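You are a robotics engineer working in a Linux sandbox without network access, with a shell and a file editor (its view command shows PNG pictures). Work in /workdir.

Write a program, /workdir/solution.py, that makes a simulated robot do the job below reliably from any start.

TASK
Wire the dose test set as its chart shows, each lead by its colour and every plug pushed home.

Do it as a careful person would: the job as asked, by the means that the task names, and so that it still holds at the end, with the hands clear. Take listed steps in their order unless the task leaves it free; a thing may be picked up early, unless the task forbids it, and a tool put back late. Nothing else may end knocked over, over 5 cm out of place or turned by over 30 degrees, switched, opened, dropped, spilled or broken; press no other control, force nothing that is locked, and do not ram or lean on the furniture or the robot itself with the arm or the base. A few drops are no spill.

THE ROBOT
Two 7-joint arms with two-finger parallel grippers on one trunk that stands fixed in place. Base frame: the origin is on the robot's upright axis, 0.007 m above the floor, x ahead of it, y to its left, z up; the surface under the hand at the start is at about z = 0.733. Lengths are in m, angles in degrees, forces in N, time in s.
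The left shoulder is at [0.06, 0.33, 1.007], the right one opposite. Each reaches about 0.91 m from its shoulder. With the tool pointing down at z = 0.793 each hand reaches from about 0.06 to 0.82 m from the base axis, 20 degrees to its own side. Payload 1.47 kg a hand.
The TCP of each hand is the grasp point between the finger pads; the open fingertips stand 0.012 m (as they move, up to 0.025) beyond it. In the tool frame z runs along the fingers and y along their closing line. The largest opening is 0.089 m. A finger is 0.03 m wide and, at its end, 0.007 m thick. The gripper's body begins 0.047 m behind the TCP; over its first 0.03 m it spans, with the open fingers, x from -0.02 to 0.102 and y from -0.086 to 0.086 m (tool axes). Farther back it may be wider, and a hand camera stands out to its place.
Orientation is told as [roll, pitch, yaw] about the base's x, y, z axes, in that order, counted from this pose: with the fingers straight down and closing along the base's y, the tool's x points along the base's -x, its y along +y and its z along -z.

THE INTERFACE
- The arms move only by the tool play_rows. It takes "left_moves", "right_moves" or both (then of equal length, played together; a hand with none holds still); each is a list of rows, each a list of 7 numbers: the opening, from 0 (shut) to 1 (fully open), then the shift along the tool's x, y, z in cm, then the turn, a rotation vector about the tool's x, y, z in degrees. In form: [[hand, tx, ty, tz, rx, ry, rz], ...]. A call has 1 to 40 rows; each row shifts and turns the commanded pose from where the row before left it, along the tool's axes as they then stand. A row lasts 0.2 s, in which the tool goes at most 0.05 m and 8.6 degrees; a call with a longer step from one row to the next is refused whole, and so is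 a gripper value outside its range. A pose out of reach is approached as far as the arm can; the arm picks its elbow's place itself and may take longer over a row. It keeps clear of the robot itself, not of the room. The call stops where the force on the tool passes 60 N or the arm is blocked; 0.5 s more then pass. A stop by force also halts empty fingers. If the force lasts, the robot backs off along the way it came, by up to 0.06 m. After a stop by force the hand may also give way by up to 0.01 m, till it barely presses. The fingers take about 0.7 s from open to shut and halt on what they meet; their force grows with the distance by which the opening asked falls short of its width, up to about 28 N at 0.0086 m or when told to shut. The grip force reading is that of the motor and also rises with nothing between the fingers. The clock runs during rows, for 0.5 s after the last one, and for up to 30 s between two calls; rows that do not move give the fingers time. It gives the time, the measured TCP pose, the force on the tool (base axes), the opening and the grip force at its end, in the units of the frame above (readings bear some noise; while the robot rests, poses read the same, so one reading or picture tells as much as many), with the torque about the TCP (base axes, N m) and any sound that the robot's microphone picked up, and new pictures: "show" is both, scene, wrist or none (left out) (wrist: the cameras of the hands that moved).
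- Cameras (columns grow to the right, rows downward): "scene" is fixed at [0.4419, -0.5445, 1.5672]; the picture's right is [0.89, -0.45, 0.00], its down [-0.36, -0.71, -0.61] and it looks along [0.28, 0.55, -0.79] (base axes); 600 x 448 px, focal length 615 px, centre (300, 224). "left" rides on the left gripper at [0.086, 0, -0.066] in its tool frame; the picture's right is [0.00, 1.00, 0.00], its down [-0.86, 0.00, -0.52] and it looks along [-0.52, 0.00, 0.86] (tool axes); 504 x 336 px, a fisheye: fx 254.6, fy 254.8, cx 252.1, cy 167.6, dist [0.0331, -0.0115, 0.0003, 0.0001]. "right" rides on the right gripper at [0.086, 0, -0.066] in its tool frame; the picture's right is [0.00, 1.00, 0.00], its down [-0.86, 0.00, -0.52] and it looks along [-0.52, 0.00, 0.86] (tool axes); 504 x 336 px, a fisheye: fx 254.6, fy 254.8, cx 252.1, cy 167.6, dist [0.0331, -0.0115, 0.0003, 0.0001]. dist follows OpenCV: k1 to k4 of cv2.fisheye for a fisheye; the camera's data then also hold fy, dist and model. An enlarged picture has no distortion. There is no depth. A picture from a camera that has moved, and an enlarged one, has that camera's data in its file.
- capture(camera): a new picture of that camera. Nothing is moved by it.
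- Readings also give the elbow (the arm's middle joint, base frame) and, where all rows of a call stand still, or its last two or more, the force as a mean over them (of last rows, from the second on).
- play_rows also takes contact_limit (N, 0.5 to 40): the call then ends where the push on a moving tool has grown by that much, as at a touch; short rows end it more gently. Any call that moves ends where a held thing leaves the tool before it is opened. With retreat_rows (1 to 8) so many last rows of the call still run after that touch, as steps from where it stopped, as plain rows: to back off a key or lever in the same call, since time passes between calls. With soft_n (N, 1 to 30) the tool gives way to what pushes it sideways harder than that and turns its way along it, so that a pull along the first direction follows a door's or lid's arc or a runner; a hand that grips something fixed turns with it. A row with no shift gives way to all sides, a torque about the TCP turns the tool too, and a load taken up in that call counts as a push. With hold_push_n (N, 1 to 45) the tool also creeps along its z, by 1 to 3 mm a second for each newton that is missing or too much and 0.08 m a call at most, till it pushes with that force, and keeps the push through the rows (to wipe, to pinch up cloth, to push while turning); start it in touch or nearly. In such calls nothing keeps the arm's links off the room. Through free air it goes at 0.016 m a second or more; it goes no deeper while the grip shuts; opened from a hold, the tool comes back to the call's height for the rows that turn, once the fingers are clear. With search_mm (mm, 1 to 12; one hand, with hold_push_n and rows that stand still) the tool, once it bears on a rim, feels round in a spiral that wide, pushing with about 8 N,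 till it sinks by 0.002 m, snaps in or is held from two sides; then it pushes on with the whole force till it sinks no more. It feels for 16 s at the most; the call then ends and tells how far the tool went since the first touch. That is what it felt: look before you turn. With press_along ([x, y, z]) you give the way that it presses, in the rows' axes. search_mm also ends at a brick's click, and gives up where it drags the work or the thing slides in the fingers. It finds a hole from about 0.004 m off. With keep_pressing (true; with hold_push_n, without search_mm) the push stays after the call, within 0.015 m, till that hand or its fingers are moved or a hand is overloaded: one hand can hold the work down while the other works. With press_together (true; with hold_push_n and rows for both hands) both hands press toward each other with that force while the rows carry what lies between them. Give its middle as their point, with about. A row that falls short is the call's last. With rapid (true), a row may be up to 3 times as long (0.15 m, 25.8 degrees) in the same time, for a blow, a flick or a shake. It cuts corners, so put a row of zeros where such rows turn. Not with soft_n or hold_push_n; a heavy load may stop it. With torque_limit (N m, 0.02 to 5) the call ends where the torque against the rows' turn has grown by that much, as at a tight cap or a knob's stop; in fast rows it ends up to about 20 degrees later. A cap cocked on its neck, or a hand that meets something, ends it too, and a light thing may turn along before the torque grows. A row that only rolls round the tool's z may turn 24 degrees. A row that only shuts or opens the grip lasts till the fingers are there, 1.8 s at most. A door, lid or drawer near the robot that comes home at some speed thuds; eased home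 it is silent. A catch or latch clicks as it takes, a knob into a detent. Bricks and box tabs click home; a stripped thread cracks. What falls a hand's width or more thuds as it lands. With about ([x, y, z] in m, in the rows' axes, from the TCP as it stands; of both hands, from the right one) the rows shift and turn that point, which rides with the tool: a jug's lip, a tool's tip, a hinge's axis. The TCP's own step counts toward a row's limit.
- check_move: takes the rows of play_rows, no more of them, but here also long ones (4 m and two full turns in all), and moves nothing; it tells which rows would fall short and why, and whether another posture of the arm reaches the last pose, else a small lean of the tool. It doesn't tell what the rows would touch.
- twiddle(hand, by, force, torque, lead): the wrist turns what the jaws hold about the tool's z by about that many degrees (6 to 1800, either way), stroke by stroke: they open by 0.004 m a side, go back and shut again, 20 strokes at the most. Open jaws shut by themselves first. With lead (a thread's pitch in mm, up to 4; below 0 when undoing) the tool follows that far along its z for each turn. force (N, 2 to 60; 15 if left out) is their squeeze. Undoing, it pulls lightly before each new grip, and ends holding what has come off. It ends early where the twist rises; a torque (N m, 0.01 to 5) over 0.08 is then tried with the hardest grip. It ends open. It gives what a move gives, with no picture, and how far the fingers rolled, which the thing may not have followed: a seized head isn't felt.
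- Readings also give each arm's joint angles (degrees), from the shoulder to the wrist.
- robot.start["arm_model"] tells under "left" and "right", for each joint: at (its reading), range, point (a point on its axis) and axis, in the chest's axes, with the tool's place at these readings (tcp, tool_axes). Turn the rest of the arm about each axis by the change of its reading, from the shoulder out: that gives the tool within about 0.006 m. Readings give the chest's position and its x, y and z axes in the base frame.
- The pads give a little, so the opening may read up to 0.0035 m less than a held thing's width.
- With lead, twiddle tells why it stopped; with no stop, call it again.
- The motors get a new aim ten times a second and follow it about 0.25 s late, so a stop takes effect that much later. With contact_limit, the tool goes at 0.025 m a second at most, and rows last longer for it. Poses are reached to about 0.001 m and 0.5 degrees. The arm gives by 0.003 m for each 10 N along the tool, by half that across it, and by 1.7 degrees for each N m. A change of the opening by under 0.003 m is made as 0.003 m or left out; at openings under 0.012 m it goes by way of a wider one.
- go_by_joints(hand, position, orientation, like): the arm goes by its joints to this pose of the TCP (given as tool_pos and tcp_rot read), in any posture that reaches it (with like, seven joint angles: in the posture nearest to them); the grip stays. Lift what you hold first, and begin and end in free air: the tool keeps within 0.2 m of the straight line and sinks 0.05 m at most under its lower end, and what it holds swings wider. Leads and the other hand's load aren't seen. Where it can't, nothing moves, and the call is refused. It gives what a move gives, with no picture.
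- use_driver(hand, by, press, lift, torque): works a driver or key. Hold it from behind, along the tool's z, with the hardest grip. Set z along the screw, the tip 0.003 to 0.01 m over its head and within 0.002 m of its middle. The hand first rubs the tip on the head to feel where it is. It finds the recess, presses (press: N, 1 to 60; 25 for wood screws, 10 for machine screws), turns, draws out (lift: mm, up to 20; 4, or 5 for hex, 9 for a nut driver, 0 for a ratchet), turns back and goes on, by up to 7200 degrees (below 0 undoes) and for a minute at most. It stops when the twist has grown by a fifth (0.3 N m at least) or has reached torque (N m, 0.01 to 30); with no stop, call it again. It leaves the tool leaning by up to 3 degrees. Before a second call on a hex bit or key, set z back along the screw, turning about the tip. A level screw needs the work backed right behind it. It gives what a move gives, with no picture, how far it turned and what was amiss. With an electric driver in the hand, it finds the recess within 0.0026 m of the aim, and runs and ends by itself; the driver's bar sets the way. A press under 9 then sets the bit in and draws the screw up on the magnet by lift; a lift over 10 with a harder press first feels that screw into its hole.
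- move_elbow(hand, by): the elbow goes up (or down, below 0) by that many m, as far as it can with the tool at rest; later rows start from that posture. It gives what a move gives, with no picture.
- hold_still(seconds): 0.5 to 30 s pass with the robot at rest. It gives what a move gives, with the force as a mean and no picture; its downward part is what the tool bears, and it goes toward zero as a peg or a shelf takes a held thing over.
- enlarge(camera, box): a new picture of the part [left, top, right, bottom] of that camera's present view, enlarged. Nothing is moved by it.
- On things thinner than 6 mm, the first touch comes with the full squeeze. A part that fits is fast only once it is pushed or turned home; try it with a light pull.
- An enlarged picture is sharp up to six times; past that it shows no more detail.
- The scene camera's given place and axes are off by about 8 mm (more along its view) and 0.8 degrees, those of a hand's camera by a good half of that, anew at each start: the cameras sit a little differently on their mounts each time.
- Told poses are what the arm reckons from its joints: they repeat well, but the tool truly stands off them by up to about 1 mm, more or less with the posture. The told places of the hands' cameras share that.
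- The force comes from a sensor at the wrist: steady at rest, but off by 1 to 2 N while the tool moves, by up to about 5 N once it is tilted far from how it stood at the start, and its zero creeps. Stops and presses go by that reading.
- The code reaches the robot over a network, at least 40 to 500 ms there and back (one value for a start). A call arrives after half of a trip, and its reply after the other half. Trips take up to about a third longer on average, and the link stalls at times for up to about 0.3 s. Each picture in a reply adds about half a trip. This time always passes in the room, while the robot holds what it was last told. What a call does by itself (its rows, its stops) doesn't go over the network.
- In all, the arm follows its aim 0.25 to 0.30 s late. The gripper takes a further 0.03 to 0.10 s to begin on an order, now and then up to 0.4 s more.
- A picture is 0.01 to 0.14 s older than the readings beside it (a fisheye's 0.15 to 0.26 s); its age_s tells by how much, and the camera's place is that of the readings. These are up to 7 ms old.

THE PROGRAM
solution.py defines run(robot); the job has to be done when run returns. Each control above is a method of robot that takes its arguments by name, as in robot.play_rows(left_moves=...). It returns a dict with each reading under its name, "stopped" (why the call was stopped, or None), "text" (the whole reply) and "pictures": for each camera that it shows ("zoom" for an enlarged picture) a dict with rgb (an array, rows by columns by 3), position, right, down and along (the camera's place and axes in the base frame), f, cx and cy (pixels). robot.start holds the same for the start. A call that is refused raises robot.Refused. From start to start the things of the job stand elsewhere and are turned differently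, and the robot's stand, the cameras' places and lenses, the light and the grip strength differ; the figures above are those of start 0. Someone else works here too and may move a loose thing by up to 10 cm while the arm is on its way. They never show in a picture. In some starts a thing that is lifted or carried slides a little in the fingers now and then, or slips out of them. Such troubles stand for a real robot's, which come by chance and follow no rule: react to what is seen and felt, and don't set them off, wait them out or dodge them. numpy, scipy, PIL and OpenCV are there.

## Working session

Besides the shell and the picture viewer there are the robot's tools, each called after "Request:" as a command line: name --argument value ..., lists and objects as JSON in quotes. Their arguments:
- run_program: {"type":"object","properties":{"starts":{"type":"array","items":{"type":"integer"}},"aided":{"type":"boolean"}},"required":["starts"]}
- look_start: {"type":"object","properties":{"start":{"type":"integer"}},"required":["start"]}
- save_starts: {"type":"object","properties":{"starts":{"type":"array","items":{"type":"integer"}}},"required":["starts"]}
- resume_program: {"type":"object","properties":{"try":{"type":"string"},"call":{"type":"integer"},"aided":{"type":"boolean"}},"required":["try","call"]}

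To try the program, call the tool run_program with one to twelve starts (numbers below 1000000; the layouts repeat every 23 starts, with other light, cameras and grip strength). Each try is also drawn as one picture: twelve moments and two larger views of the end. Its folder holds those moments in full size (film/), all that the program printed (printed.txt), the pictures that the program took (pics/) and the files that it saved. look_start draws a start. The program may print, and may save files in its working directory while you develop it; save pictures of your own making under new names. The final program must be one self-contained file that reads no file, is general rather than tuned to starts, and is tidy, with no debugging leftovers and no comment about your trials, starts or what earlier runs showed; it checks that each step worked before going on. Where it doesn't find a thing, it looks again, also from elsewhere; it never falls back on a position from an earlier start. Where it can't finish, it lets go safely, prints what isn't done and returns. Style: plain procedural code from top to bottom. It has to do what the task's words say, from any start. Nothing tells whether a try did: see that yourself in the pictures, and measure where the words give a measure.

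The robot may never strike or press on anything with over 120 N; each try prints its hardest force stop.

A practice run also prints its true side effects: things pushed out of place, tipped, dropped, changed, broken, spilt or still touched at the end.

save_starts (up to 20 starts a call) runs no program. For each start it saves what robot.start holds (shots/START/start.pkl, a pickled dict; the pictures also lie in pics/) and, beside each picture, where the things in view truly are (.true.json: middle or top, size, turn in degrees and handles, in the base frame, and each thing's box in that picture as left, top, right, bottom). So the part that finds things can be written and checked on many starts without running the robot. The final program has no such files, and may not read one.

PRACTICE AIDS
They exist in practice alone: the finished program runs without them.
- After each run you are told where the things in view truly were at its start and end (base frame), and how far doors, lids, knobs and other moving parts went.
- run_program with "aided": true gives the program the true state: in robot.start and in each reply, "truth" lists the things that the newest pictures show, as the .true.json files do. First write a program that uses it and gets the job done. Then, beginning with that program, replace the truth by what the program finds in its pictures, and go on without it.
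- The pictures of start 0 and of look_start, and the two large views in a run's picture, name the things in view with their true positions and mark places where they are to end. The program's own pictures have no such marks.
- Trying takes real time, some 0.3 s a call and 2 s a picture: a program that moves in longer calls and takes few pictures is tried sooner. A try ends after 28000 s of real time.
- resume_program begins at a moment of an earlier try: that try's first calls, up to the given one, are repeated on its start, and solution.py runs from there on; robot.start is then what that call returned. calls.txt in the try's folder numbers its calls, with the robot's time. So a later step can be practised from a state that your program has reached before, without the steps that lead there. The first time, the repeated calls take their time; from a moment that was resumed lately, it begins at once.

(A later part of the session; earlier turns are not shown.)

Request:
run_program --starts '[0,1,2,3,4,5,6,7,8,9,10,11]' --aided true

```text
start 0: the program ran to its end; ended at 32 s after 23 calls; force stops 0; side effects: none; picture: runs/007_start0/film.png
truly, at the start (base frame, m): blue test lead middle [0.61, -0.001, 0.745]; blue plug middle [0.603, 0.179, 0.748], turned -58.0 degrees; blue plug middle [0.644, -0.219, 0.748], turned -174.0 degrees; red test lead middle [0.575, 0.005, 0.744]; red plug middle [0.553, 0.223, 0.748], turned 6.0 degrees; red plug middle [0.596, -0.213, 0.748], turned -174.0 degrees; white test lead middle [0.523, 0.014, 0.744]; white plug middle [0.505, 0.222, 0.747], turned -9.0 degrees; white plug middle [0.558, -0.187, 0.747], turned -169.0 degrees; yellow test lead middle [0.485, -0.004, 0.746]; yellow plug middle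 [0.459, 0.166, 0.748], turned -40.0 degrees; yellow plug middle [0.533, -0.189, 0.748], turned -131.0 degrees; dose test set middle [0.609, 0.009, 0.782], turned -84.0 degrees
truly, at the end (base frame, m): blue test lead middle [0.61, -0.001, 0.745]; blue plug middle [0.603, 0.179, 0.748], turned -58.0 degrees; blue plug middle [0.644, -0.219, 0.748], turned -174.0 degrees; red test lead middle [0.575, 0.005, 0.744]; red plug middle [0.553, 0.223, 0.748], turned 6.0 degrees; red plug middle [0.596, -0.213, 0.748], turned -174.0 degrees; white test lead middle [0.523, 0.014, 0.744]; white plug middle [0.505, 0.222, 0.747], turned -9.0 degrees; white plug middle [0.558, -0.187, 0.747], turned -169.0 degrees; yellow test lead middle [0.485, -0.004, 0.746]; yellow plug middle [0.459, 0.166, 0.748], turned -40.0 degrees; yellow plug middle [0.533, -0.189, 0.748], turned -131.0 degrees; dose test set middle [0.609, 0.009, 0.782], turned -84.0 degrees
left True [684.31  15.57 741.09] [5.54] 1.0421 [ 0.15  3.65 -3.67] [-0.05  0.19  0.02] 6
right True [684.59  15.28 742.31] [5.61] 1.0445 [-1.57  4.51 -7.42] [-0.21  0.22 -0.55] 6
(array([-0.13, -1.2 ,  0.  ]), array([0.07]))
(array([ 0.5 , -0.64,  0.  ]), array([-0.16]))

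start 1: the program ran to its end; ended at 33 s after 23 calls; force stops 0; side effects: none; picture: runs/007_start1/film.png
truly, at the start (base frame, m): blue test lead middle [0.593, -0.079, 0.75]; blue plug middle [0.635, 0.119, 0.754], turned -58.0 degrees; blue plug middle [0.612, -0.301, 0.754], turned -177.0 degrees; red test lead middle [0.546, -0.071, 0.75]; red plug middle [0.54, 0.145, 0.754], turned 10.0 degrees; red plug middle [0.565, -0.281, 0.754], turned -153.0 degrees; white test lead middle [0.519, -0.068, 0.752]; white plug middle [0.478, 0.116, 0.753], turned 50.0 degrees; white plug middle [0.51, -0.264, 0.753], turned -133.0 degrees; yellow test lead middle [0.466, -0.081, 0.75]; yellow plug middle [0.445, 0.138, 0.754], turned 4.0 degrees; yellow plug middle [0.472, -0.301, 0.754], turned -177.0 degrees; dose test set middle [0.586, -0.074, 0.788], turned -87.0 degrees
truly, at the end (base frame, m): blue test lead middle [0.593, -0.079, 0.75]; blue plug middle [0.635, 0.119, 0.754], turned -58.0 degrees; blue plug middle [0.612, -0.301, 0.754], turned -177.0 degrees; red test lead middle [0.546, -0.071, 0.75]; red plug middle [0.54, 0.145, 0.754], turned 10.0 degrees; red plug middle [0.565, -0.281, 0.754], turned -153.0 degrees; white test lead middle [0.519, -0.068, 0.752]; white plug middle [0.478, 0.116, 0.753], turned 50.0 degrees; white plug middle [0.51, -0.264, 0.753], turned -133.0 degrees; yellow test lead middle [0.466, -0.081, 0.75]; yellow plug middle [0.445, 0.138, 0.754], turned 4.0 degrees; yellow plug middle [0.472, -0.301, 0.754], turned -177.0 degrees; dose test set middle [0.586, -0.074, 0.788], turned -87.0 degrees
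left True [659.9  -70.34 747.03] [3.27] 1.0351 [ 4.42 -0.33 -3.75] [ 0.   -0.35 -0.22] 6
right True [661.12 -69.89 747.74] [3.18] 1.0344 [ 1.07 -1.54 -5.42] [ 0.29 -0.16 -0.16] 6
(array([ 2.51, -1.31,  0.  ]), array([0.12]))
(array([ 0.98, -2.36,  0.  ]), array([0.14]))

start 2: the program ran to its end; ended at 28 s after 23 calls; force stops 0; side effects: none; picture: runs/007_start2/film.png
truly, at the start (base frame, m): blue test lead middle [0.582, -0.054, 0.757]; blue plug middle [0.595, 0.156, 0.76], turned 6.0 degrees; blue plug middle [0.537, -0.244, 0.76], turned 133.0 degrees; red test lead middle [0.547, -0.018, 0.756]; red plug middle [0.536, 0.14, 0.76], turned 34.0 degrees; red plug middle [0.497, -0.188, 0.76], turned -176.0 degrees; white test lead middle [0.468, -0.028, 0.756]; white plug middle [0.481, 0.148, 0.759], turned -7.0 degrees; white plug middle [0.45, -0.201, 0.759], turned -168.0 degrees; yellow test lead middle [0.434, -0.037, 0.756]; yellow plug middle [0.427, 0.148, 0.76], turned 11.0 degrees; yellow plug middle [0.409, -0.225, 0.76], turned 171.0 degrees; dose test set middle [0.548, -0.046, 0.792], turned -94.0 degrees
truly, at the end (base frame, m): blue test lead middle [0.582, -0.054, 0.757]; blue plug middle [0.595, 0.156, 0.76], turned 6.0 degrees; blue plug middle [0.537, -0.244, 0.76], turned 133.0 degrees; red test lead middle [0.547, -0.018, 0.756]; red plug middle [0.536, 0.14, 0.76], turned 34.0 degrees; red plug middle [0.497, -0.188, 0.76], turned -176.0 degrees; white test lead middle [0.468, -0.028, 0.756]; white plug middle [0.481, 0.148, 0.759], turned -7.0 degrees; white plug middle [0.45, -0.201, 0.759], turned -168.0 degrees; yellow test lead middle [0.434, -0.037, 0.756]; yellow plug middle [0.427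, 0.148, 0.76], turned 11.0 degrees; yellow plug middle [0.409, -0.225, 0.76], turned 171.0 degrees; dose test set middle [0.548, -0.046, 0.792], turned -94.0 degrees
left True [617.27 -49.42 753.34] [-3.26] 0.9619 [ 0.66 -3.57  4.66] [-0.42  0.65  0.06] 6
right True [616.44 -50.43 752.7 ] [-3.66] 0.963 [-1.38  1.56 -2.02] [-0.09  0.02  0.24] 6
(array([-0.16,  3.95,  0.  ]), array([-0.29]))
(array([-0.66,  1.04,  0.  ]), array([-0.1]))

start 3: the program ran to its end; ended at 33 s after 23 calls; force stops 0; side effects: none; picture: runs/007_start3/film.png
truly, at the start (base frame, m): blue test lead middle [0.625, -0.09, 0.758]; blue plug middle [0.637, 0.099, 0.762], turned 16.0 degrees; blue plug middle [0.67, -0.258, 0.762], turned -141.0 degrees; red test lead middle [0.576, -0.09, 0.758]; red plug middle [0.589, 0.096, 0.762], turned 18.0 degrees; red plug middle [0.59, -0.269, 0.762], turned -160.0 degrees; white test lead middle [0.541, -0.063, 0.759]; white plug middle [0.529, 0.131, 0.761], turned -18.0 degrees; white plug middle [0.511, -0.267, 0.761], turned 169.0 degrees; yellow test lead middle [0.502, -0.085, 0.758]; yellow plug middle [0.486, 0.12, 0.762], turned 2.0 degrees; yellow plug middle [0.488, -0.296, 0.762], turned 176.0 degrees; dose test set middle [0.608, -0.087, 0.794], turned -90.0 degrees
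truly, at the end (base frame, m): blue test lead middle [0.625, -0.09, 0.758]; blue plug middle [0.637, 0.099, 0.762], turned 16.0 degrees; blue plug middle [0.67, -0.258, 0.762], turned -141.0 degrees; red test lead middle [0.576, -0.09, 0.758]; red plug middle [0.589, 0.096, 0.762], turned 18.0 degrees; red plug middle [0.59, -0.269, 0.762], turned -160.0 degrees; white test lead middle [0.541, -0.063, 0.759]; white plug middle [0.529, 0.131, 0.761], turned -18.0 degrees; white plug middle [0.511, -0.267, 0.761], turned 169.0 degrees; yellow test lead middle [0.502, -0.085, 0.758]; yellow plug middle [0.486, 0.12, 0.762], turned 2.0 degrees; yellow plug middle [0.488, -0.296, 0.762], turned 176.0 degrees; dose test set middle [0.608, -0.087, 0.794], turned -90.0 degrees
left True [677.34 -88.04 755.02] [0.04] 0.9766 [-3.02 -4.13  6.86] [ 0.25 -0.02  0.2 ] 6
right True [678.94 -85.31 755.95] [0.2] 0.9837 [-1.49 -0.62  4.66] [ 0.26 -0.15 -0.07] 6
(array([-1.83,  0.62,  0.  ]), array([0.23]))
(array([-0.53, -0.09,  0.  ]), array([0.16]))

start 4: the program ran to its end; ended at 37 s after 23 calls; force stops 0; side effects: none; picture: runs/007_start4/film.png
truly, at the start (base frame, m): blue test lead middle [0.615, -0.142, 0.751]; blue plug middle [0.654, 0.047, 0.753], turned 41.0 degrees; blue plug middle [0.609, -0.331, 0.753], turned 166.0 degrees; red test lead middle [0.578, -0.125, 0.749]; red plug middle [0.577, 0.063, 0.753], turned 16.0 degrees; red plug middle [0.566, -0.314, 0.753], turned -171.0 degrees; white test lead middle [0.528, -0.144, 0.749]; white plug middle [0.53, 0.06, 0.752], turned 0.0 degrees; white plug middle [0.507, -0.334, 0.752], turned 180.0 degrees; yellow test lead middle [0.488, -0.166, 0.75]; yellow plug middle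 [0.507, 0.022, 0.753], turned 0.0 degrees; yellow plug middle [0.484, -0.346, 0.753], turned -141.0 degrees
truly, at the end (base frame, m): blue test lead middle [0.615, -0.142, 0.751]; blue plug middle [0.654, 0.047, 0.753], turned 41.0 degrees; blue plug middle [0.609, -0.331, 0.753], turned 166.0 degrees; red test lead middle [0.578, -0.125, 0.749]; red plug middle [0.577, 0.063, 0.753], turned 16.0 degrees; red plug middle [0.566, -0.314, 0.753], turned -171.0 degrees; white test lead middle [0.528, -0.144, 0.749]; white plug middle [0.53, 0.06, 0.752], turned 0.0 degrees; white plug middle [0.507, -0.334, 0.752], turned 180.0 degrees; yellow test lead middle [0.488, -0.166, 0.75]; yellow plug middle [0.507, 0.022, 0.753], turned 0.0 degrees; yellow plug middle [0.484, -0.346, 0.753], turned -141.0 degrees; dose test set middle [0.61, -0.156, 0.786], turned -90.0 degrees
left True [ 683.5  -158.62  745.46] [-0.43] 1.0276 [-1.11  0.21 -0.84] [ 0.25 -0.13  0.05] 6
right True [ 684.47 -157.79  745.97] [-0.33] 1.0267 [-2.   -4.26  4.26] [-0.18  0.25  0.15] 6
(array([-2.67, -1.51,  0.  ]), array([0.08]))
(array([0.27, 0.07, 0.  ]), array([-0.01]))

start 5: the program ran to its end; ended at 29 s after 23 calls; force stops 0; side effects: none; picture: runs/007_start5/film.png
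truly, at the start (base frame, m): blue test lead middle [0.642, 0.071, 0.75]; blue plug middle [0.697, 0.247, 0.754], turned -61.0 degrees; blue plug middle [0.652, -0.128, 0.754], turned -176.0 degrees; red test lead middle [0.58, 0.082, 0.753]; red plug middle [0.606, 0.27, 0.754], turned 2.0 degrees; red plug middle [0.619, -0.073, 0.754], turned -154.0 degrees; white test lead middle [0.569, 0.059, 0.75]; white plug middle [0.543, 0.247, 0.753], turned 9.0 degrees; white plug middle [0.575, -0.138, 0.753], turned -178.0 degrees; yellow test lead middle [0.556, 0.061, 0.751]; yellow plug middle [0.512, 0.232, 0.754], turned 33.0 degrees; yellow plug middle [0.558, -0.131, 0.754], turned 178.0 degrees
truly, at the end (base frame, m): blue test lead middle [0.642, 0.071, 0.75]; blue plug middle [0.697, 0.247, 0.754], turned -61.0 degrees; blue plug middle [0.652, -0.128, 0.754], turned -176.0 degrees; red test lead middle [0.58, 0.082, 0.753]; red plug middle [0.606, 0.27, 0.754], turned 2.0 degrees; red plug middle [0.619, -0.073, 0.754], turned -154.0 degrees; white test lead middle [0.569, 0.059, 0.75]; white plug middle [0.543, 0.247, 0.753], turned 9.0 degrees; white plug middle [0.575, -0.138, 0.753], turned -178.0 degrees; yellow test lead middle [0.556, 0.061, 0.751]; yellow plug middle [0.512, 0.232, 0.754], turned 33.0 degrees; yellow plug middle [0.558, -0.131, 0.754], turned 178.0 degrees; dose test set middle [0.645, 0.068, 0.785], turned -88.0 degrees
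left True [713.71  69.94 749.79] [2.07] 0.9694 [ 1.36  4.62 -5.35] [0.07 1.22 1.15] 6
right True [712.86  67.76 749.57] [1.73] 0.9647 [ -0.6    2.26 -11.39] [ 0.17  0.3  -0.28] 6
(array([-1.9 ,  3.39,  0.  ]), array([-0.24]))
(array([2.15, 1.07, 0.  ]), array([-0.07]))

start 6: the program ran to its end; ended at 36 s after 23 calls; force stops 0; side effects: none; picture: runs/007_start6/film.png
truly, at the start (base frame, m): blue test lead middle [0.624, 0.142, 0.744]; blue plug middle [0.606, 0.357, 0.749], turned 9.0 degrees; blue plug middle [0.679, -0.058, 0.749], turned -164.0 degrees; red test lead middle [0.585, 0.151, 0.744]; red plug middle [0.555, 0.346, 0.749], turned -24.0 degrees; red plug middle [0.581, -0.049, 0.749], turned 146.0 degrees; white test lead middle [0.526, 0.128, 0.744]; white plug middle [0.515, 0.338, 0.748], turned 4.0 degrees; white plug middle [0.531, -0.081, 0.748], turned 177.0 degrees; yellow test lead middle [0.51, 0.117, 0.744]; yellow plug middle [0.457, 0.305, 0.749], turned 50.0 degrees; yellow plug middle [0.503, -0.097, 0.749], turned -177.0 degrees; dose test set middle [0.612, 0.13, 0.782], turned -86.0 degrees
truly, at the end (base frame, m): blue test lead middle [0.624, 0.142, 0.744]; blue plug middle [0.606, 0.357, 0.749], turned 9.0 degrees; blue plug middle [0.679, -0.058, 0.749], turned -164.0 degrees; red test lead middle [0.585, 0.151, 0.744]; red plug middle [0.555, 0.346, 0.749], turned -24.0 degrees; red plug middle [0.581, -0.049, 0.749], turned 146.0 degrees; white test lead middle [0.526, 0.128, 0.744]; white plug middle [0.515, 0.338, 0.748], turned 4.0 degrees; white plug middle [0.531, -0.081, 0.748], turned 177.0 degrees; yellow test lead middle [0.51, 0.117, 0.744]; yellow plug middle [0.457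, 0.305, 0.749], turned 50.0 degrees; yellow plug middle [0.503, -0.097, 0.749], turned -177.0 degrees; dose test set middle [0.612, 0.13, 0.782], turned -86.0 degrees
left True [685.27 135.18 742.52] [4.28] 1.0277 [ 0.38 -3.77  7.31] [ 0.43 -1.11 -0.24] 6
right True [683.78 135.32 738.39] [4.63] 1.0221 [ 0.98 -3.84 -9.51] [-0.08  0.71  0.27] 6
(array([ 1.65, -2.15,  0.  ]), array([0.17]))
(array([-1.7 , -0.85,  0.  ]), array([-0.17]))

start 7: the program ran to its end; ended at 28 s after 23 calls; force stops 0; side effects: none; picture: runs/007_start7/film.png
truly, at the start (base frame, m): blue test lead middle [0.59, -0.068, 0.751]; blue plug middle [0.608, 0.14, 0.755], turned 11.0 degrees; blue plug middle [0.566, -0.261, 0.755], turned 150.0 degrees; red test lead middle [0.532, -0.057, 0.751]; red plug middle [0.535, 0.148, 0.755], turned -3.0 degrees; red plug middle [0.517, -0.262, 0.755], turned 177.0 degrees; white test lead middle [0.482, -0.057, 0.751]; white plug middle [0.491, 0.149, 0.754], turned -3.0 degrees; white plug middle [0.488, -0.243, 0.754], turned 143.0 degrees; yellow test lead middle [0.458, -0.047, 0.754]; yellow plug middle [0.435, 0.109, 0.755], turned 32.0 degrees; yellow plug middle [0.451, -0.218, 0.755], turned -157.0 degrees; dose test set middle [0.559, -0.059, 0.787], turned -93.0 degrees
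truly, at the end (base frame, m): blue test lead middle [0.59, -0.068, 0.751]; blue plug middle [0.608, 0.14, 0.755], turned 11.0 degrees; blue plug middle [0.566, -0.261, 0.755], turned 150.0 degrees; red test lead middle [0.532, -0.057, 0.751]; red plug middle [0.535, 0.148, 0.755], turned -3.0 degrees; red plug middle [0.517, -0.262, 0.755], turned 177.0 degrees; white test lead middle [0.482, -0.057, 0.751]; white plug middle [0.491, 0.149, 0.754], turned -3.0 degrees; white plug middle [0.488, -0.243, 0.754], turned 143.0 degrees; yellow test lead middle [0.458, -0.047, 0.754]; yellow plug middle [0.435, 0.109, 0.755], turned 32.0 degrees; yellow plug middle [0.451, -0.218, 0.755], turned -157.0 degrees; dose test set middle [0.559, -0.059, 0.787], turned -93.0 degrees
left True [628.03 -62.58 748.4 ] [-2.72] 0.9721 [4.1  2.92 3.81] [ 0.2  -0.74  1.53] 6
right True [628.32 -63.12 748.62] [-2.59] 0.9661 [-3.63 -4.32  4.75] [-0.1  -0.2   0.15] 6
(array([-4.45, -2.09,  0.  ]), array([0.06]))
(array([-1.25, -0.76,  0.  ]), array([0.01]))

start 8: the program ran to its end; ended at 33 s after 23 calls; force stops 0; side effects: none; picture: runs/007_start8/film.png
truly, at the start (base frame, m): blue test lead middle [0.56, 0.059, 0.743]; blue plug middle [0.538, 0.279, 0.748], turned -9.0 degrees; blue plug middle [0.613, -0.133, 0.748], turned -108.0 degrees; red test lead middle [0.535, 0.054, 0.743]; red plug middle [0.495, 0.26, 0.748], turned 3.0 degrees; red plug middle [0.524, -0.159, 0.748], turned 176.0 degrees; white test lead middle [0.483, 0.055, 0.743]; white plug middle [0.444, 0.265, 0.747], turned 8.0 degrees; white plug middle [0.477, -0.16, 0.747], turned 180.0 degrees; yellow test lead middle [0.459, 0.063, 0.744]; yellow plug middle [0.419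, 0.279, 0.748], turned 9.0 degrees; yellow plug middle [0.436, -0.137, 0.748], turned 131.0 degrees; dose test set middle [0.553, 0.06, 0.781], turned -88.0 degrees
truly, at the end (base frame, m): blue test lead middle [0.56, 0.059, 0.743]; blue plug middle [0.538, 0.279, 0.748], turned -9.0 degrees; blue plug middle [0.613, -0.133, 0.748], turned -108.0 degrees; red test lead middle [0.535, 0.054, 0.743]; red plug middle [0.495, 0.26, 0.748], turned 3.0 degrees; red plug middle [0.524, -0.159, 0.748], turned 176.0 degrees; white test lead middle [0.483, 0.055, 0.743]; white plug middle [0.444, 0.265, 0.747], turned 8.0 degrees; white plug middle [0.477, -0.16, 0.747], turned 180.0 degrees; yellow test lead middle [0.459, 0.063, 0.744]; yellow plug middle [0.419, 0.279, 0.748], turned 9.0 degrees; yellow plug middle [0.436, -0.137, 0.748], turned 131.0 degrees; dose test set middle [0.553, 0.06, 0.781], turned -88.0 degrees
left True [626.72  62.72 740.35] [1.65] 1.0322 [ 3.8  -0.24 -0.92] [-0.16 -0.01 -0.39] 6
right True [625.54  62.16 740.32] [1.5] 1.0347 [ 0.23 -2.37  2.4 ] [ 0.09  0.44 -0.59] 6
(array([ 0.6 , -0.03,  0.  ]), array([-0.03]))
(array([1.18, 1.11, 0.  ]), array([0.02]))

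start 9: the program ran to its end; ended at 33 s after 23 calls; force stops 0; side effects: none; picture: runs/007_start9/film.png
truly, at the start (base frame, m): blue test lead middle [0.556, 0.041, 0.754]; blue plug middle [0.568, 0.264, 0.758], turned -7.0 degrees; blue plug middle [0.586, -0.174, 0.758], turned -179.0 degrees; red test lead middle [0.531, 0.051, 0.754]; red plug middle [0.52, 0.263, 0.758], turned 5.0 degrees; red plug middle [0.545, -0.158, 0.758], turned 176.0 degrees; white test lead middle [0.476, 0.044, 0.755]; white plug middle [0.408, 0.24, 0.757], turned 16.0 degrees; white plug middle [0.494, -0.168, 0.757], turned -179.0 degrees; yellow test lead middle [0.43, 0.062, 0.754]; yellow plug middle [0.428, 0.261, 0.758], turned 6.0 degrees; yellow plug middle [0.427, -0.138, 0.758], turned -178.0 degrees; dose test set middle [0.564, 0.05, 0.791], turned -87.0 degrees
truly, at the end (base frame, m): blue test lead middle [0.556, 0.041, 0.754]; blue plug middle [0.568, 0.264, 0.758], turned -7.0 degrees; blue plug middle [0.586, -0.174, 0.758], turned -179.0 degrees; red test lead middle [0.531, 0.051, 0.754]; red plug middle [0.52, 0.263, 0.758], turned 5.0 degrees; red plug middle [0.545, -0.158, 0.758], turned 176.0 degrees; white test lead middle [0.476, 0.044, 0.755]; white plug middle [0.408, 0.24, 0.757], turned 16.0 degrees; white plug middle [0.494, -0.168, 0.757], turned -179.0 degrees; yellow test lead middle [0.43, 0.062, 0.754]; yellow plug middle [0.428, 0.261, 0.758], turned 6.0 degrees; yellow plug middle [0.427, -0.138, 0.758], turned -178.0 degrees; dose test set middle [0.564, 0.05, 0.791], turned -87.0 degrees
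left True [636.76  53.16 752.03] [2.6] 1.0168 [ 4.26 -1.16 -7.42] [ 0.39 -0.12  0.15] 6
right True [636.53  53.54 751.52] [2.93] 1.0197 [ 1.79 -4.    0.46] [-0.55  0.    0.17] 6
(array([-0.45, -0.79,  0.  ]), array([0.08]))
(array([-0.62,  2.04,  0.  ]), array([-0.17]))

start 10: the program ran to its end; ended at 27 s after 23 calls; force stops 0; side effects: none; picture: runs/007_start10/film.png
truly, at the start (base frame, m): blue test lead middle [0.566, 0.1, 0.746]; blue plug middle [0.531, 0.309, 0.75], turned 8.0 degrees; blue plug middle [0.626, -0.094, 0.75], turned -159.0 degrees; red test lead middle [0.53, 0.095, 0.746]; red plug middle [0.506, 0.278, 0.75], turned 32.0 degrees; red plug middle [0.55, -0.085, 0.75], turned -148.0 degrees; white test lead middle [0.483, 0.07, 0.746]; white plug middle [0.459, 0.266, 0.749], turned 14.0 degrees; white plug middle [0.523, -0.113, 0.749], turned -161.0 degrees; yellow test lead middle [0.462, 0.078, 0.746]; yellow plug middle [0.425, 0.265, 0.75], turned 21.0 degrees; yellow plug middle [0.471, -0.114, 0.75], turned 173.0 degrees; dose test set middle [0.55, 0.094, 0.782], turned -82.0 degrees
truly, at the end (base frame, m): blue test lead middle [0.566, 0.1, 0.746]; blue plug middle [0.531, 0.309, 0.75], turned 8.0 degrees; blue plug middle [0.626, -0.094, 0.75], turned -159.0 degrees; red test lead middle [0.53, 0.095, 0.746]; red plug middle [0.506, 0.278, 0.75], turned 32.0 degrees; red plug middle [0.55, -0.085, 0.75], turned -148.0 degrees; white test lead middle [0.483, 0.07, 0.746]; white plug middle [0.459, 0.266, 0.749], turned 14.0 degrees; white plug middle [0.523, -0.113, 0.749], turned -161.0 degrees; yellow test lead middle [0.462, 0.078, 0.746]; yellow plug middle [0.425, 0.265, 0.75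], turned 21.0 degrees; yellow plug middle [0.471, -0.114, 0.75], turned 173.0 degrees; dose test set middle [0.55, 0.094, 0.782], turned -82.0 degrees
left True [618.66 103.95 744.15] [8.] 0.9752 [-1.7   3.35 -7.71] [ 0.01 -0.06 -0.25] 6
right True [618.88 105.09 740.43] [8.04] 0.9713 [-7.9  -4.89 -5.46] [0.38 0.68 0.63] 6
(array([ 1.24, -0.62,  0.  ]), array([0.33]))
(array([-0.46,  4.09,  0.  ]), array([-0.26]))

start 11: the program ran to its end; ended at 32 s after 23 calls; force stops 0; side effects: none; picture: runs/007_start11/film.png
truly, at the start (base frame, m): blue test lead middle [0.657, 0.178, 0.746]; blue plug middle [0.631, 0.377, 0.749], turned 8.0 degrees; blue plug middle [0.671, -0.024, 0.749], turned -167.0 degrees; red test lead middle [0.651, 0.177, 0.747]; red plug middle [0.605, 0.35, 0.749], turned 31.0 degrees; red plug middle [0.617, -0.016, 0.749], turned 162.0 degrees; white test lead middle [0.566, 0.147, 0.745]; white plug middle [0.541, 0.328, 0.748], turned -1.0 degrees; white plug middle [0.585, -0.028, 0.748], turned -124.0 degrees; yellow test lead middle [0.526, 0.153, 0.745]; yellow plug middle [0.502, 0.357, 0.749], turned 5.0 degrees; yellow plug middle [0.541, -0.054, 0.749], turned -174.0 degrees; dose test set middle [0.64, 0.163, 0.781], turned -85.0 degrees
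truly, at the end (base frame, m): blue test lead middle [0.657, 0.178, 0.746]; blue plug middle [0.631, 0.377, 0.749], turned 8.0 degrees; blue plug middle [0.671, -0.024, 0.749], turned -167.0 degrees; red test lead middle [0.651, 0.177, 0.747]; red plug middle [0.605, 0.35, 0.749], turned 31.0 degrees; red plug middle [0.617, -0.016, 0.749], turned 162.0 degrees; white test lead middle [0.566, 0.147, 0.745]; white plug middle [0.541, 0.328, 0.748], turned -1.0 degrees; white plug middle [0.585, -0.028, 0.748], turned -124.0 degrees; yellow test lead middle [0.526, 0.153, 0.745]; yellow plug middle [0.502, 0.357, 0.749], turned 5.0 degrees; yellow plug middle [0.541, -0.054, 0.749], turned -174.0 degrees; dose test set middle [0.64, 0.163, 0.781], turned -85.0 degrees
left True [708.26 171.03 742.64] [5.59] 0.9662 [-0.29 -1.16 -2.65] [-0.5  -0.25 -0.44] 6
right True [709.42 169.5  740.02] [5.35] 0.9658 [-2.02 -4.47  2.7 ] [0.61 0.25 0.3 ] 6
(array([ 2.44, -0.  ,  0.  ]), array([-0.06]))
(array([-2.61,  0.48,  0.  ]), array([0.07]))
```

```bash
cd /workdir && ls && ls src dev runs && cat src/00_head.py
```

```text
dev
pics
runs
shots
solution.py
src
start0
view
dev:
ba0.py
base.py
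cal0_left.npy
cal0_right.npy
collect.py
debug_tail.py
exp_head.py
m1.py
m2.py
mont.py
t_find.py

runs:
003_start0
004_start0
005_start0
006_start0
007_start0
007_start1
007_start10
007_start11
007_start2
007_start3
007_start4
007_start5
007_start6
007_start7
007_start8
007_start9

src:
00_head.py
10_move.py
20_find.py
30_cal.py
"""Wire the dose test set: four leads, eight plugs, each pushed home in its socket.

The set is found in the pictures, and each hand's camera is calibrated on its sockets.
Then, plug by plug: look over the mat, take a plug that the fingers can get at, see how
it sits in the fingers, line it up with its socket and push until it snaps in.

Poses are 4 x 4 matrices; lengths are in m and angles in degrees.
Set frame: origin on the mat below the middle of the box fronts, x into the boxes, z up.
Plug frame: origin in the middle of the body's front face, x along the pin.
"""
import cv2
import numpy as np
from scipy import ndimage
from scipy.optimize import least_squares
from scipy.spatial.transform import Rotation

HANDS = {"left": 1, "right": -1}
OTHER = {"left": "right", "right": "left"}

# The wiring of the chart: each socket, its lead's colour and its place along the row.
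# Sizes of the set and its plugs are nominal; their common scale is measured.
SOCKETS = {
    "ion chamber OUT": ("blue", 0.235),
    "printer DATA": ("white", 0.1391),
    "electrometer POWER": ("red", 0.05474),
    "electrometer kV": ("yellow", 0.01824),
    "electrometer DOSE": ("blue", -0.01824),
    "electrometer PRINT": ("white", -0.05474),
    "kV sensor OUT": ("yellow", -0.1391),
    "battery OUT": ("red", -0.235),
}
SOCKET_HEIGHT, LABEL_HEIGHT = 0.0398, 0.061
HOLE = {"blue": (0.0034,), "red": (0.003,), "yellow": (0.002,), "white": (0.0062, 0.0026)}
PIN = {"blue": 0.0287, "red": 0.0082, "yellow": 0.0127, "white": 0.0082}
BODY_LENGTH, SLEEVE_LENGTH, CORD_LENGTH = 0.03, 0.009, 0.38
HALF_WIDTH = {"blue": 0.0067, "red": 0.0067, "yellow": 0.0067, "white": 0.0086}
HALF_HEIGHT = {"blue": 0.0067, "red": 0.0067, "yellow": 0.0067, "white": 0.0058}

# Boxes: middle along the row, half width, rough colour of the front and of the top.
BOXES = [
    (0.235, 0.034, (150, 150, 160), (205, 205, 215)),
    (0.139, 0.034, (155, 150, 145), (210, 205, 200)),
    (0.0, 0.075, (25, 80, 78), (60, 130, 125)),
    (-0.139, 0.034, (140, 80, 25), (170, 115, 55)),
    (-0.235, 0.034, (40, 40, 45), (85, 80, 70)),
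]
BOX_DEPTH, BOX_HEIGHT = 0.08, 0.073
MAT_NEAR, MAT_HALF, MAT_THICKNESS = -0.235, 0.278, 0.008
MAT_COLOUR, TABLE_COLOUR = (88, 102, 110), (185, 200, 190)
ROUGH_MAT_Z = 0.747

FULL_OPENING, FINGER_REACH, FINGER_HALF = 0.089, 0.025, 0.015
TOOL_DOWN = np.diag([-1.0, 1.0, -1.0, 1.0])


# ---------------------------------------------------------------- geometry

def pose(position=(0, 0, 0), yaw=0.0, pitch=0.0, roll=0.0):
    matrix = np.eye(4)
    matrix[:3, :3] = Rotation.from_euler("xyz", [roll, pitch, yaw], degrees=True).as_matrix()
    matrix[:3, 3] = position
    return matrix


def tool_pose(position, yaw=0.0, lean=0.0, roll=0.0):
    """A hand that faces along yaw, its fingers leaning forward from straight down."""
    return pose(position, yaw, -lean, roll) @ TOOL_DOWN


def inverse(matrix):
    return np.linalg.inv(matrix)


def apply(matrix, points):
    return np.asarray(points, float) @ matrix[:3, :3].T + matrix[:3, 3]


def shifted(matrix, by):
    return pose(by) @ matrix


def angles(matrix):
    """Yaw, pitch and roll of a pose."""
    return Rotation.from_matrix(matrix[:3, :3]).as_euler("xyz", degrees=True)[::-1]


def wrap(angle, period=360.0):
    return (angle + period / 2) % period - period / 2


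def lattice(*axes):
    return np.stack(np.meshgrid(*axes, indexing="ij"), -1).astype(float)


# ---------------------------------------------------------------- pictures

def as_view(picture):
    """A picture with its camera's told pose in the base frame."""
    camera = np.eye(4)
    axes = np.column_stack([picture["right"], picture["down"], picture["along"]])
    camera[:3, :3] = Rotation.from_matrix(axes).as_matrix()
    camera[:3, 3] = picture["position"]
    return dict(picture, told=camera, camera=camera)


def project(view, points):
    local = apply(inverse(view["camera"]), points)
    flat = local[..., :2] / np.maximum(local[..., 2:], 1e-3)
    if view.get("model") == "fisheye":
        radius = np.maximum(np.linalg.norm(flat, axis=-1, keepdims=True), 1e-9)
        angle = np.arctan(radius)
        bend = 1 + sum(k * angle ** (2 * i + 2) for i, k in enumerate(view["dist"]))
        flat = flat * angle * bend / radius
    return flat * view["f"] + [view["cx"], view["cy"]]


def in_picture(view, pixels, margin=0):
    height, width = view["rgb"].shape[:2]
    return np.all((pixels >= margin) & (pixels <= np.array([width, height]) - 1 - margin), -1)


def sample(image, pixels):
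    """The image's values at a two-dimensional array of pixel places."""
    return cv2.remap(np.asarray(image, np.float32), pixels.astype(np.float32), None,
                     cv2.INTER_LINEAR, borderMode=cv2.BORDER_REPLICATE)


def peak(values):
    """Row and column of the highest value, to a fraction; None if that is on the border."""
    row, column = np.unravel_index(values.argmax(), values.shape)
    if not (0 < row < values.shape[0] - 1 and 0 < column < values.shape[1] - 1):
        return None
    lines = values[row - 1:row + 2, column], values[row, column - 1:column + 2]
    return np.array([row, column]) + [(a - c) / (2 * (a + c - 2 * b) - 1e-12) for a, b, c in lines]
```

```bash
cd /workdir && cat src/10_move.py src/20_find.py
```

```text
# ---------------------------------------------------------------- moving and looking

def hand_pose(job, hand):
    roll, pitch, yaw = job["now"][hand + "_tcp_rot"]
    return pose(job["now"][hand + "_tool_pos"], yaw, pitch, roll) @ TOOL_DOWN


def hand_force(job, hand):
    return np.array(job["now"][hand + "_contact_force"])


def rows_between(start, goal, grip, step):
    shift = goal[:3, 3] - start[:3, 3]
    turn = Rotation.from_matrix(start[:3, :3].T @ goal[:3, :3]).as_rotvec(degrees=True)
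    count = int(np.ceil(max(np.linalg.norm(shift) / step, np.linalg.norm(turn) / 8.0, 1)))
    axes, rows = start[:3, :3], []
    for _ in range(count):
        rows.append([grip, *(100 * shift @ axes / count).tolist(), *(turn / count).tolist()])
        axes = axes @ Rotation.from_rotvec(turn / count, degrees=True).as_matrix()
    return rows


def move_hands(job, paths, step=0.04, **options):
    """Move each hand through its list of poses; False if the move was stopped."""
    rows = {}
    for hand, path in paths.items():
        legs = zip([job["aim"][hand], *path], path)
        rows[hand] = [row for a, b in legs for row in rows_between(a, b, job["grip"][hand], step)]
    length = max(len(own) for own in rows.values()) + 1
    for hand, own in rows.items():
        own += [[job["grip"][hand]] + [0.0] * 6] * (length - len(own))
    for first in range(0, length, 40):
        moves = {hand + "_moves": own[first:first + 40] for hand, own in rows.items()}
        job["now"] = job["robot"].play_rows(**moves, **options)
        if job["now"]["stopped"]:
            break
    for hand, path in paths.items():
        reached = hand_pose(job, hand)
        short = np.linalg.norm(reached[:3, 3] - path[-1][:3, 3]) > 0.004
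        job["aim"][hand] = reached if short or job["now"]["stopped"] else path[-1]
    return not job["now"]["stopped"]


def move(job, hand, *path, **options):
    return move_hands(job, {hand: path}, **options)


def nudge(job, hand, by, **options):
    return move(job, hand, shifted(job["aim"][hand], by), **options)


def settle(job, hand, point, goal):
    """Bring a point that rides with the tool onto its goal, by the measured pose."""
    for _ in range(3):
        miss = goal - apply(hand_pose(job, hand), point)
        if np.linalg.norm(miss) < 0.0005:
            break
        nudge(job, hand, np.clip(miss, -0.004, 0.004))
    return np.linalg.norm(goal - apply(hand_pose(job, hand), point)) < 0.002


def set_opening(job, hand, opening):
    job["grip"][hand] = float(min(opening / FULL_OPENING, 1.0))
    rows = [[job["grip"][hand]] + [0.0] * 6] * 3
    job["now"] = job["robot"].play_rows(**{hand + "_moves": rows})


def look(job, hand, points):
    """An enlarged picture of the given points, with its camera's calibrated pose."""
    lens = dict(job["lens"][hand], camera=hand_pose(job, hand) @ job["mount"][hand] @ job["skew"][hand])
    height, width = lens["rgb"].shape[:2]
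    pixels = project(lens, np.reshape(points, (-1, 3)))
    middle = (pixels.min(0) + pixels.max(0)) / 2
    half = int(np.clip(np.ptp(pixels, axis=0).max() / 2, 42, height / 2))
    column, row = np.clip(middle, half, [width - half, height - half]).astype(int).tolist()
    reply = job["robot"].enlarge(camera=hand, box=[column - half, row - half, column + half, row + half])
    view = as_view(reply["pictures"]["zoom"])
    return dict(view, camera=view["told"] @ job["skew"][hand], hand=hand, tool=hand_pose(job, hand),
                opening=job["now"][hand + "_opening"])


def survey_pose(job, hand):
    return job["set"][hand] @ tool_pose([-0.174, 0.15 * HANDS[hand], 0.315])


def rest_pose(job, hand):
    side = HANDS[hand]
    return tool_pose([0.38, side * max(0.3, side * job["set"][hand][1, 3] + 0.38), 1.05])


# ---------------------------------------------------------------- finding the set

def set_pattern():
    """Points on and around the set with the colour that each should roughly show."""
    row = np.arange(-0.265, 0.27, 0.02)
    depth = np.arange(MAT_NEAR + 0.015, -0.01, 0.03)
    parts = [(lattice([MAT_NEAR + 0.014, -0.12, -0.012], row, [0]), MAT_COLOUR),
             (lattice(depth, [0.016 - MAT_HALF, MAT_HALF - 0.016], [0]), MAT_COLOUR),
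             (lattice(depth, [-0.016 - MAT_HALF, MAT_HALF + 0.016], [0]), TABLE_COLOUR),
             (lattice([MAT_NEAR - 0.012], row, [0]), TABLE_COLOUR)]
    for middle, half, front, top in BOXES:
        across = middle + np.linspace(0.008 - half, half - 0.008, round(half / 0.008))
        parts.append((lattice([0], across, [0.018, 0.045]), front))
        parts.append((lattice([0.015, 0.06], across, [BOX_HEIGHT]), top))
    points = np.concatenate([grid.reshape(-1, 3) for grid, _ in parts])
    colours = np.concatenate([np.tile(colour, (grid.size // 3, 1)) for grid, colour in parts])
    return points, colours


def shades(rgb):
    """Brightness and two colour contrasts, as logarithms: light only adds to them."""
    red, green, blue = np.moveaxis(np.log(np.asarray(rgb, np.float32) + 12), -1, 0)
    return np.stack([(red + green + blue) / 3, red - green, green - blue], -1)


def search_set(views):
    """The pose at which the set's pattern agrees best with the views, or None."""
    points, colours = set_pattern()
    wanted = shades(colours)
    heights, level = np.unique(points[:, 2], return_inverse=True)
    step, corner = 0.004, np.array([0.0, -0.9])
    space = lattice(step * np.arange(300), step * np.arange(450), heights) + [*corner, ROUGH_MAT_Z]
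    layers = []
    for view in views:
        pixels = project(view, space.reshape(300, -1, 3))
        seen = shades(sample(cv2.GaussianBlur(view["rgb"], (0, 0), 1.5), pixels))
        layers.append((seen.reshape(space.shape), in_picture(view, pixels).reshape(space.shape[:3])))

    def agreement(places, yaw):
        spots = places[:, None] + apply(pose(yaw=yaw), points)[:, :2]
        row, column = np.moveaxis(np.rint((spots - corner) / step).astype(int), -1, 0)
        total = 0
        for seen, inside in layers:
            weight = inside[row, column, level][..., None].astype(np.float32)
            count = weight.sum(1, keepdims=True) + 1e-3
            a, b = [(c - (c * weight).sum(1, keepdims=True) / count) * weight
                    for c in (seen[row, column, level], wanted)]
            norm = np.sqrt((a * a).sum((1, 2)) * (b * b).sum((1, 2))) + 1e-3
            total = total + (a * b).sum((1, 2)) / norm * np.sqrt(weight.mean((1, 2)))
        return total / len(layers)

    middle, turn, score = np.array([0.66, 0.0]), 0.0, 0.0
    for stride, counts, turn_step in ((0.016, (14, 24, 6), 5.0), (0.004, (5, 5, 5), 1.0)):
        xs, ys, turns = [np.arange(-n, n + 1) for n in counts]
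        places = middle + stride * lattice(xs, ys).reshape(-1, 2)
        turns = turn + turn_step * turns
        scores = np.array([agreement(places, yaw) for yaw in turns])
        i, j = np.unravel_index(scores.argmax(), scores.shape)
        middle, turn, score = places[j], turns[i], scores[i, j]
    return pose([*middle, ROUGH_MAT_Z], turn) if score > 0.45 else None
```

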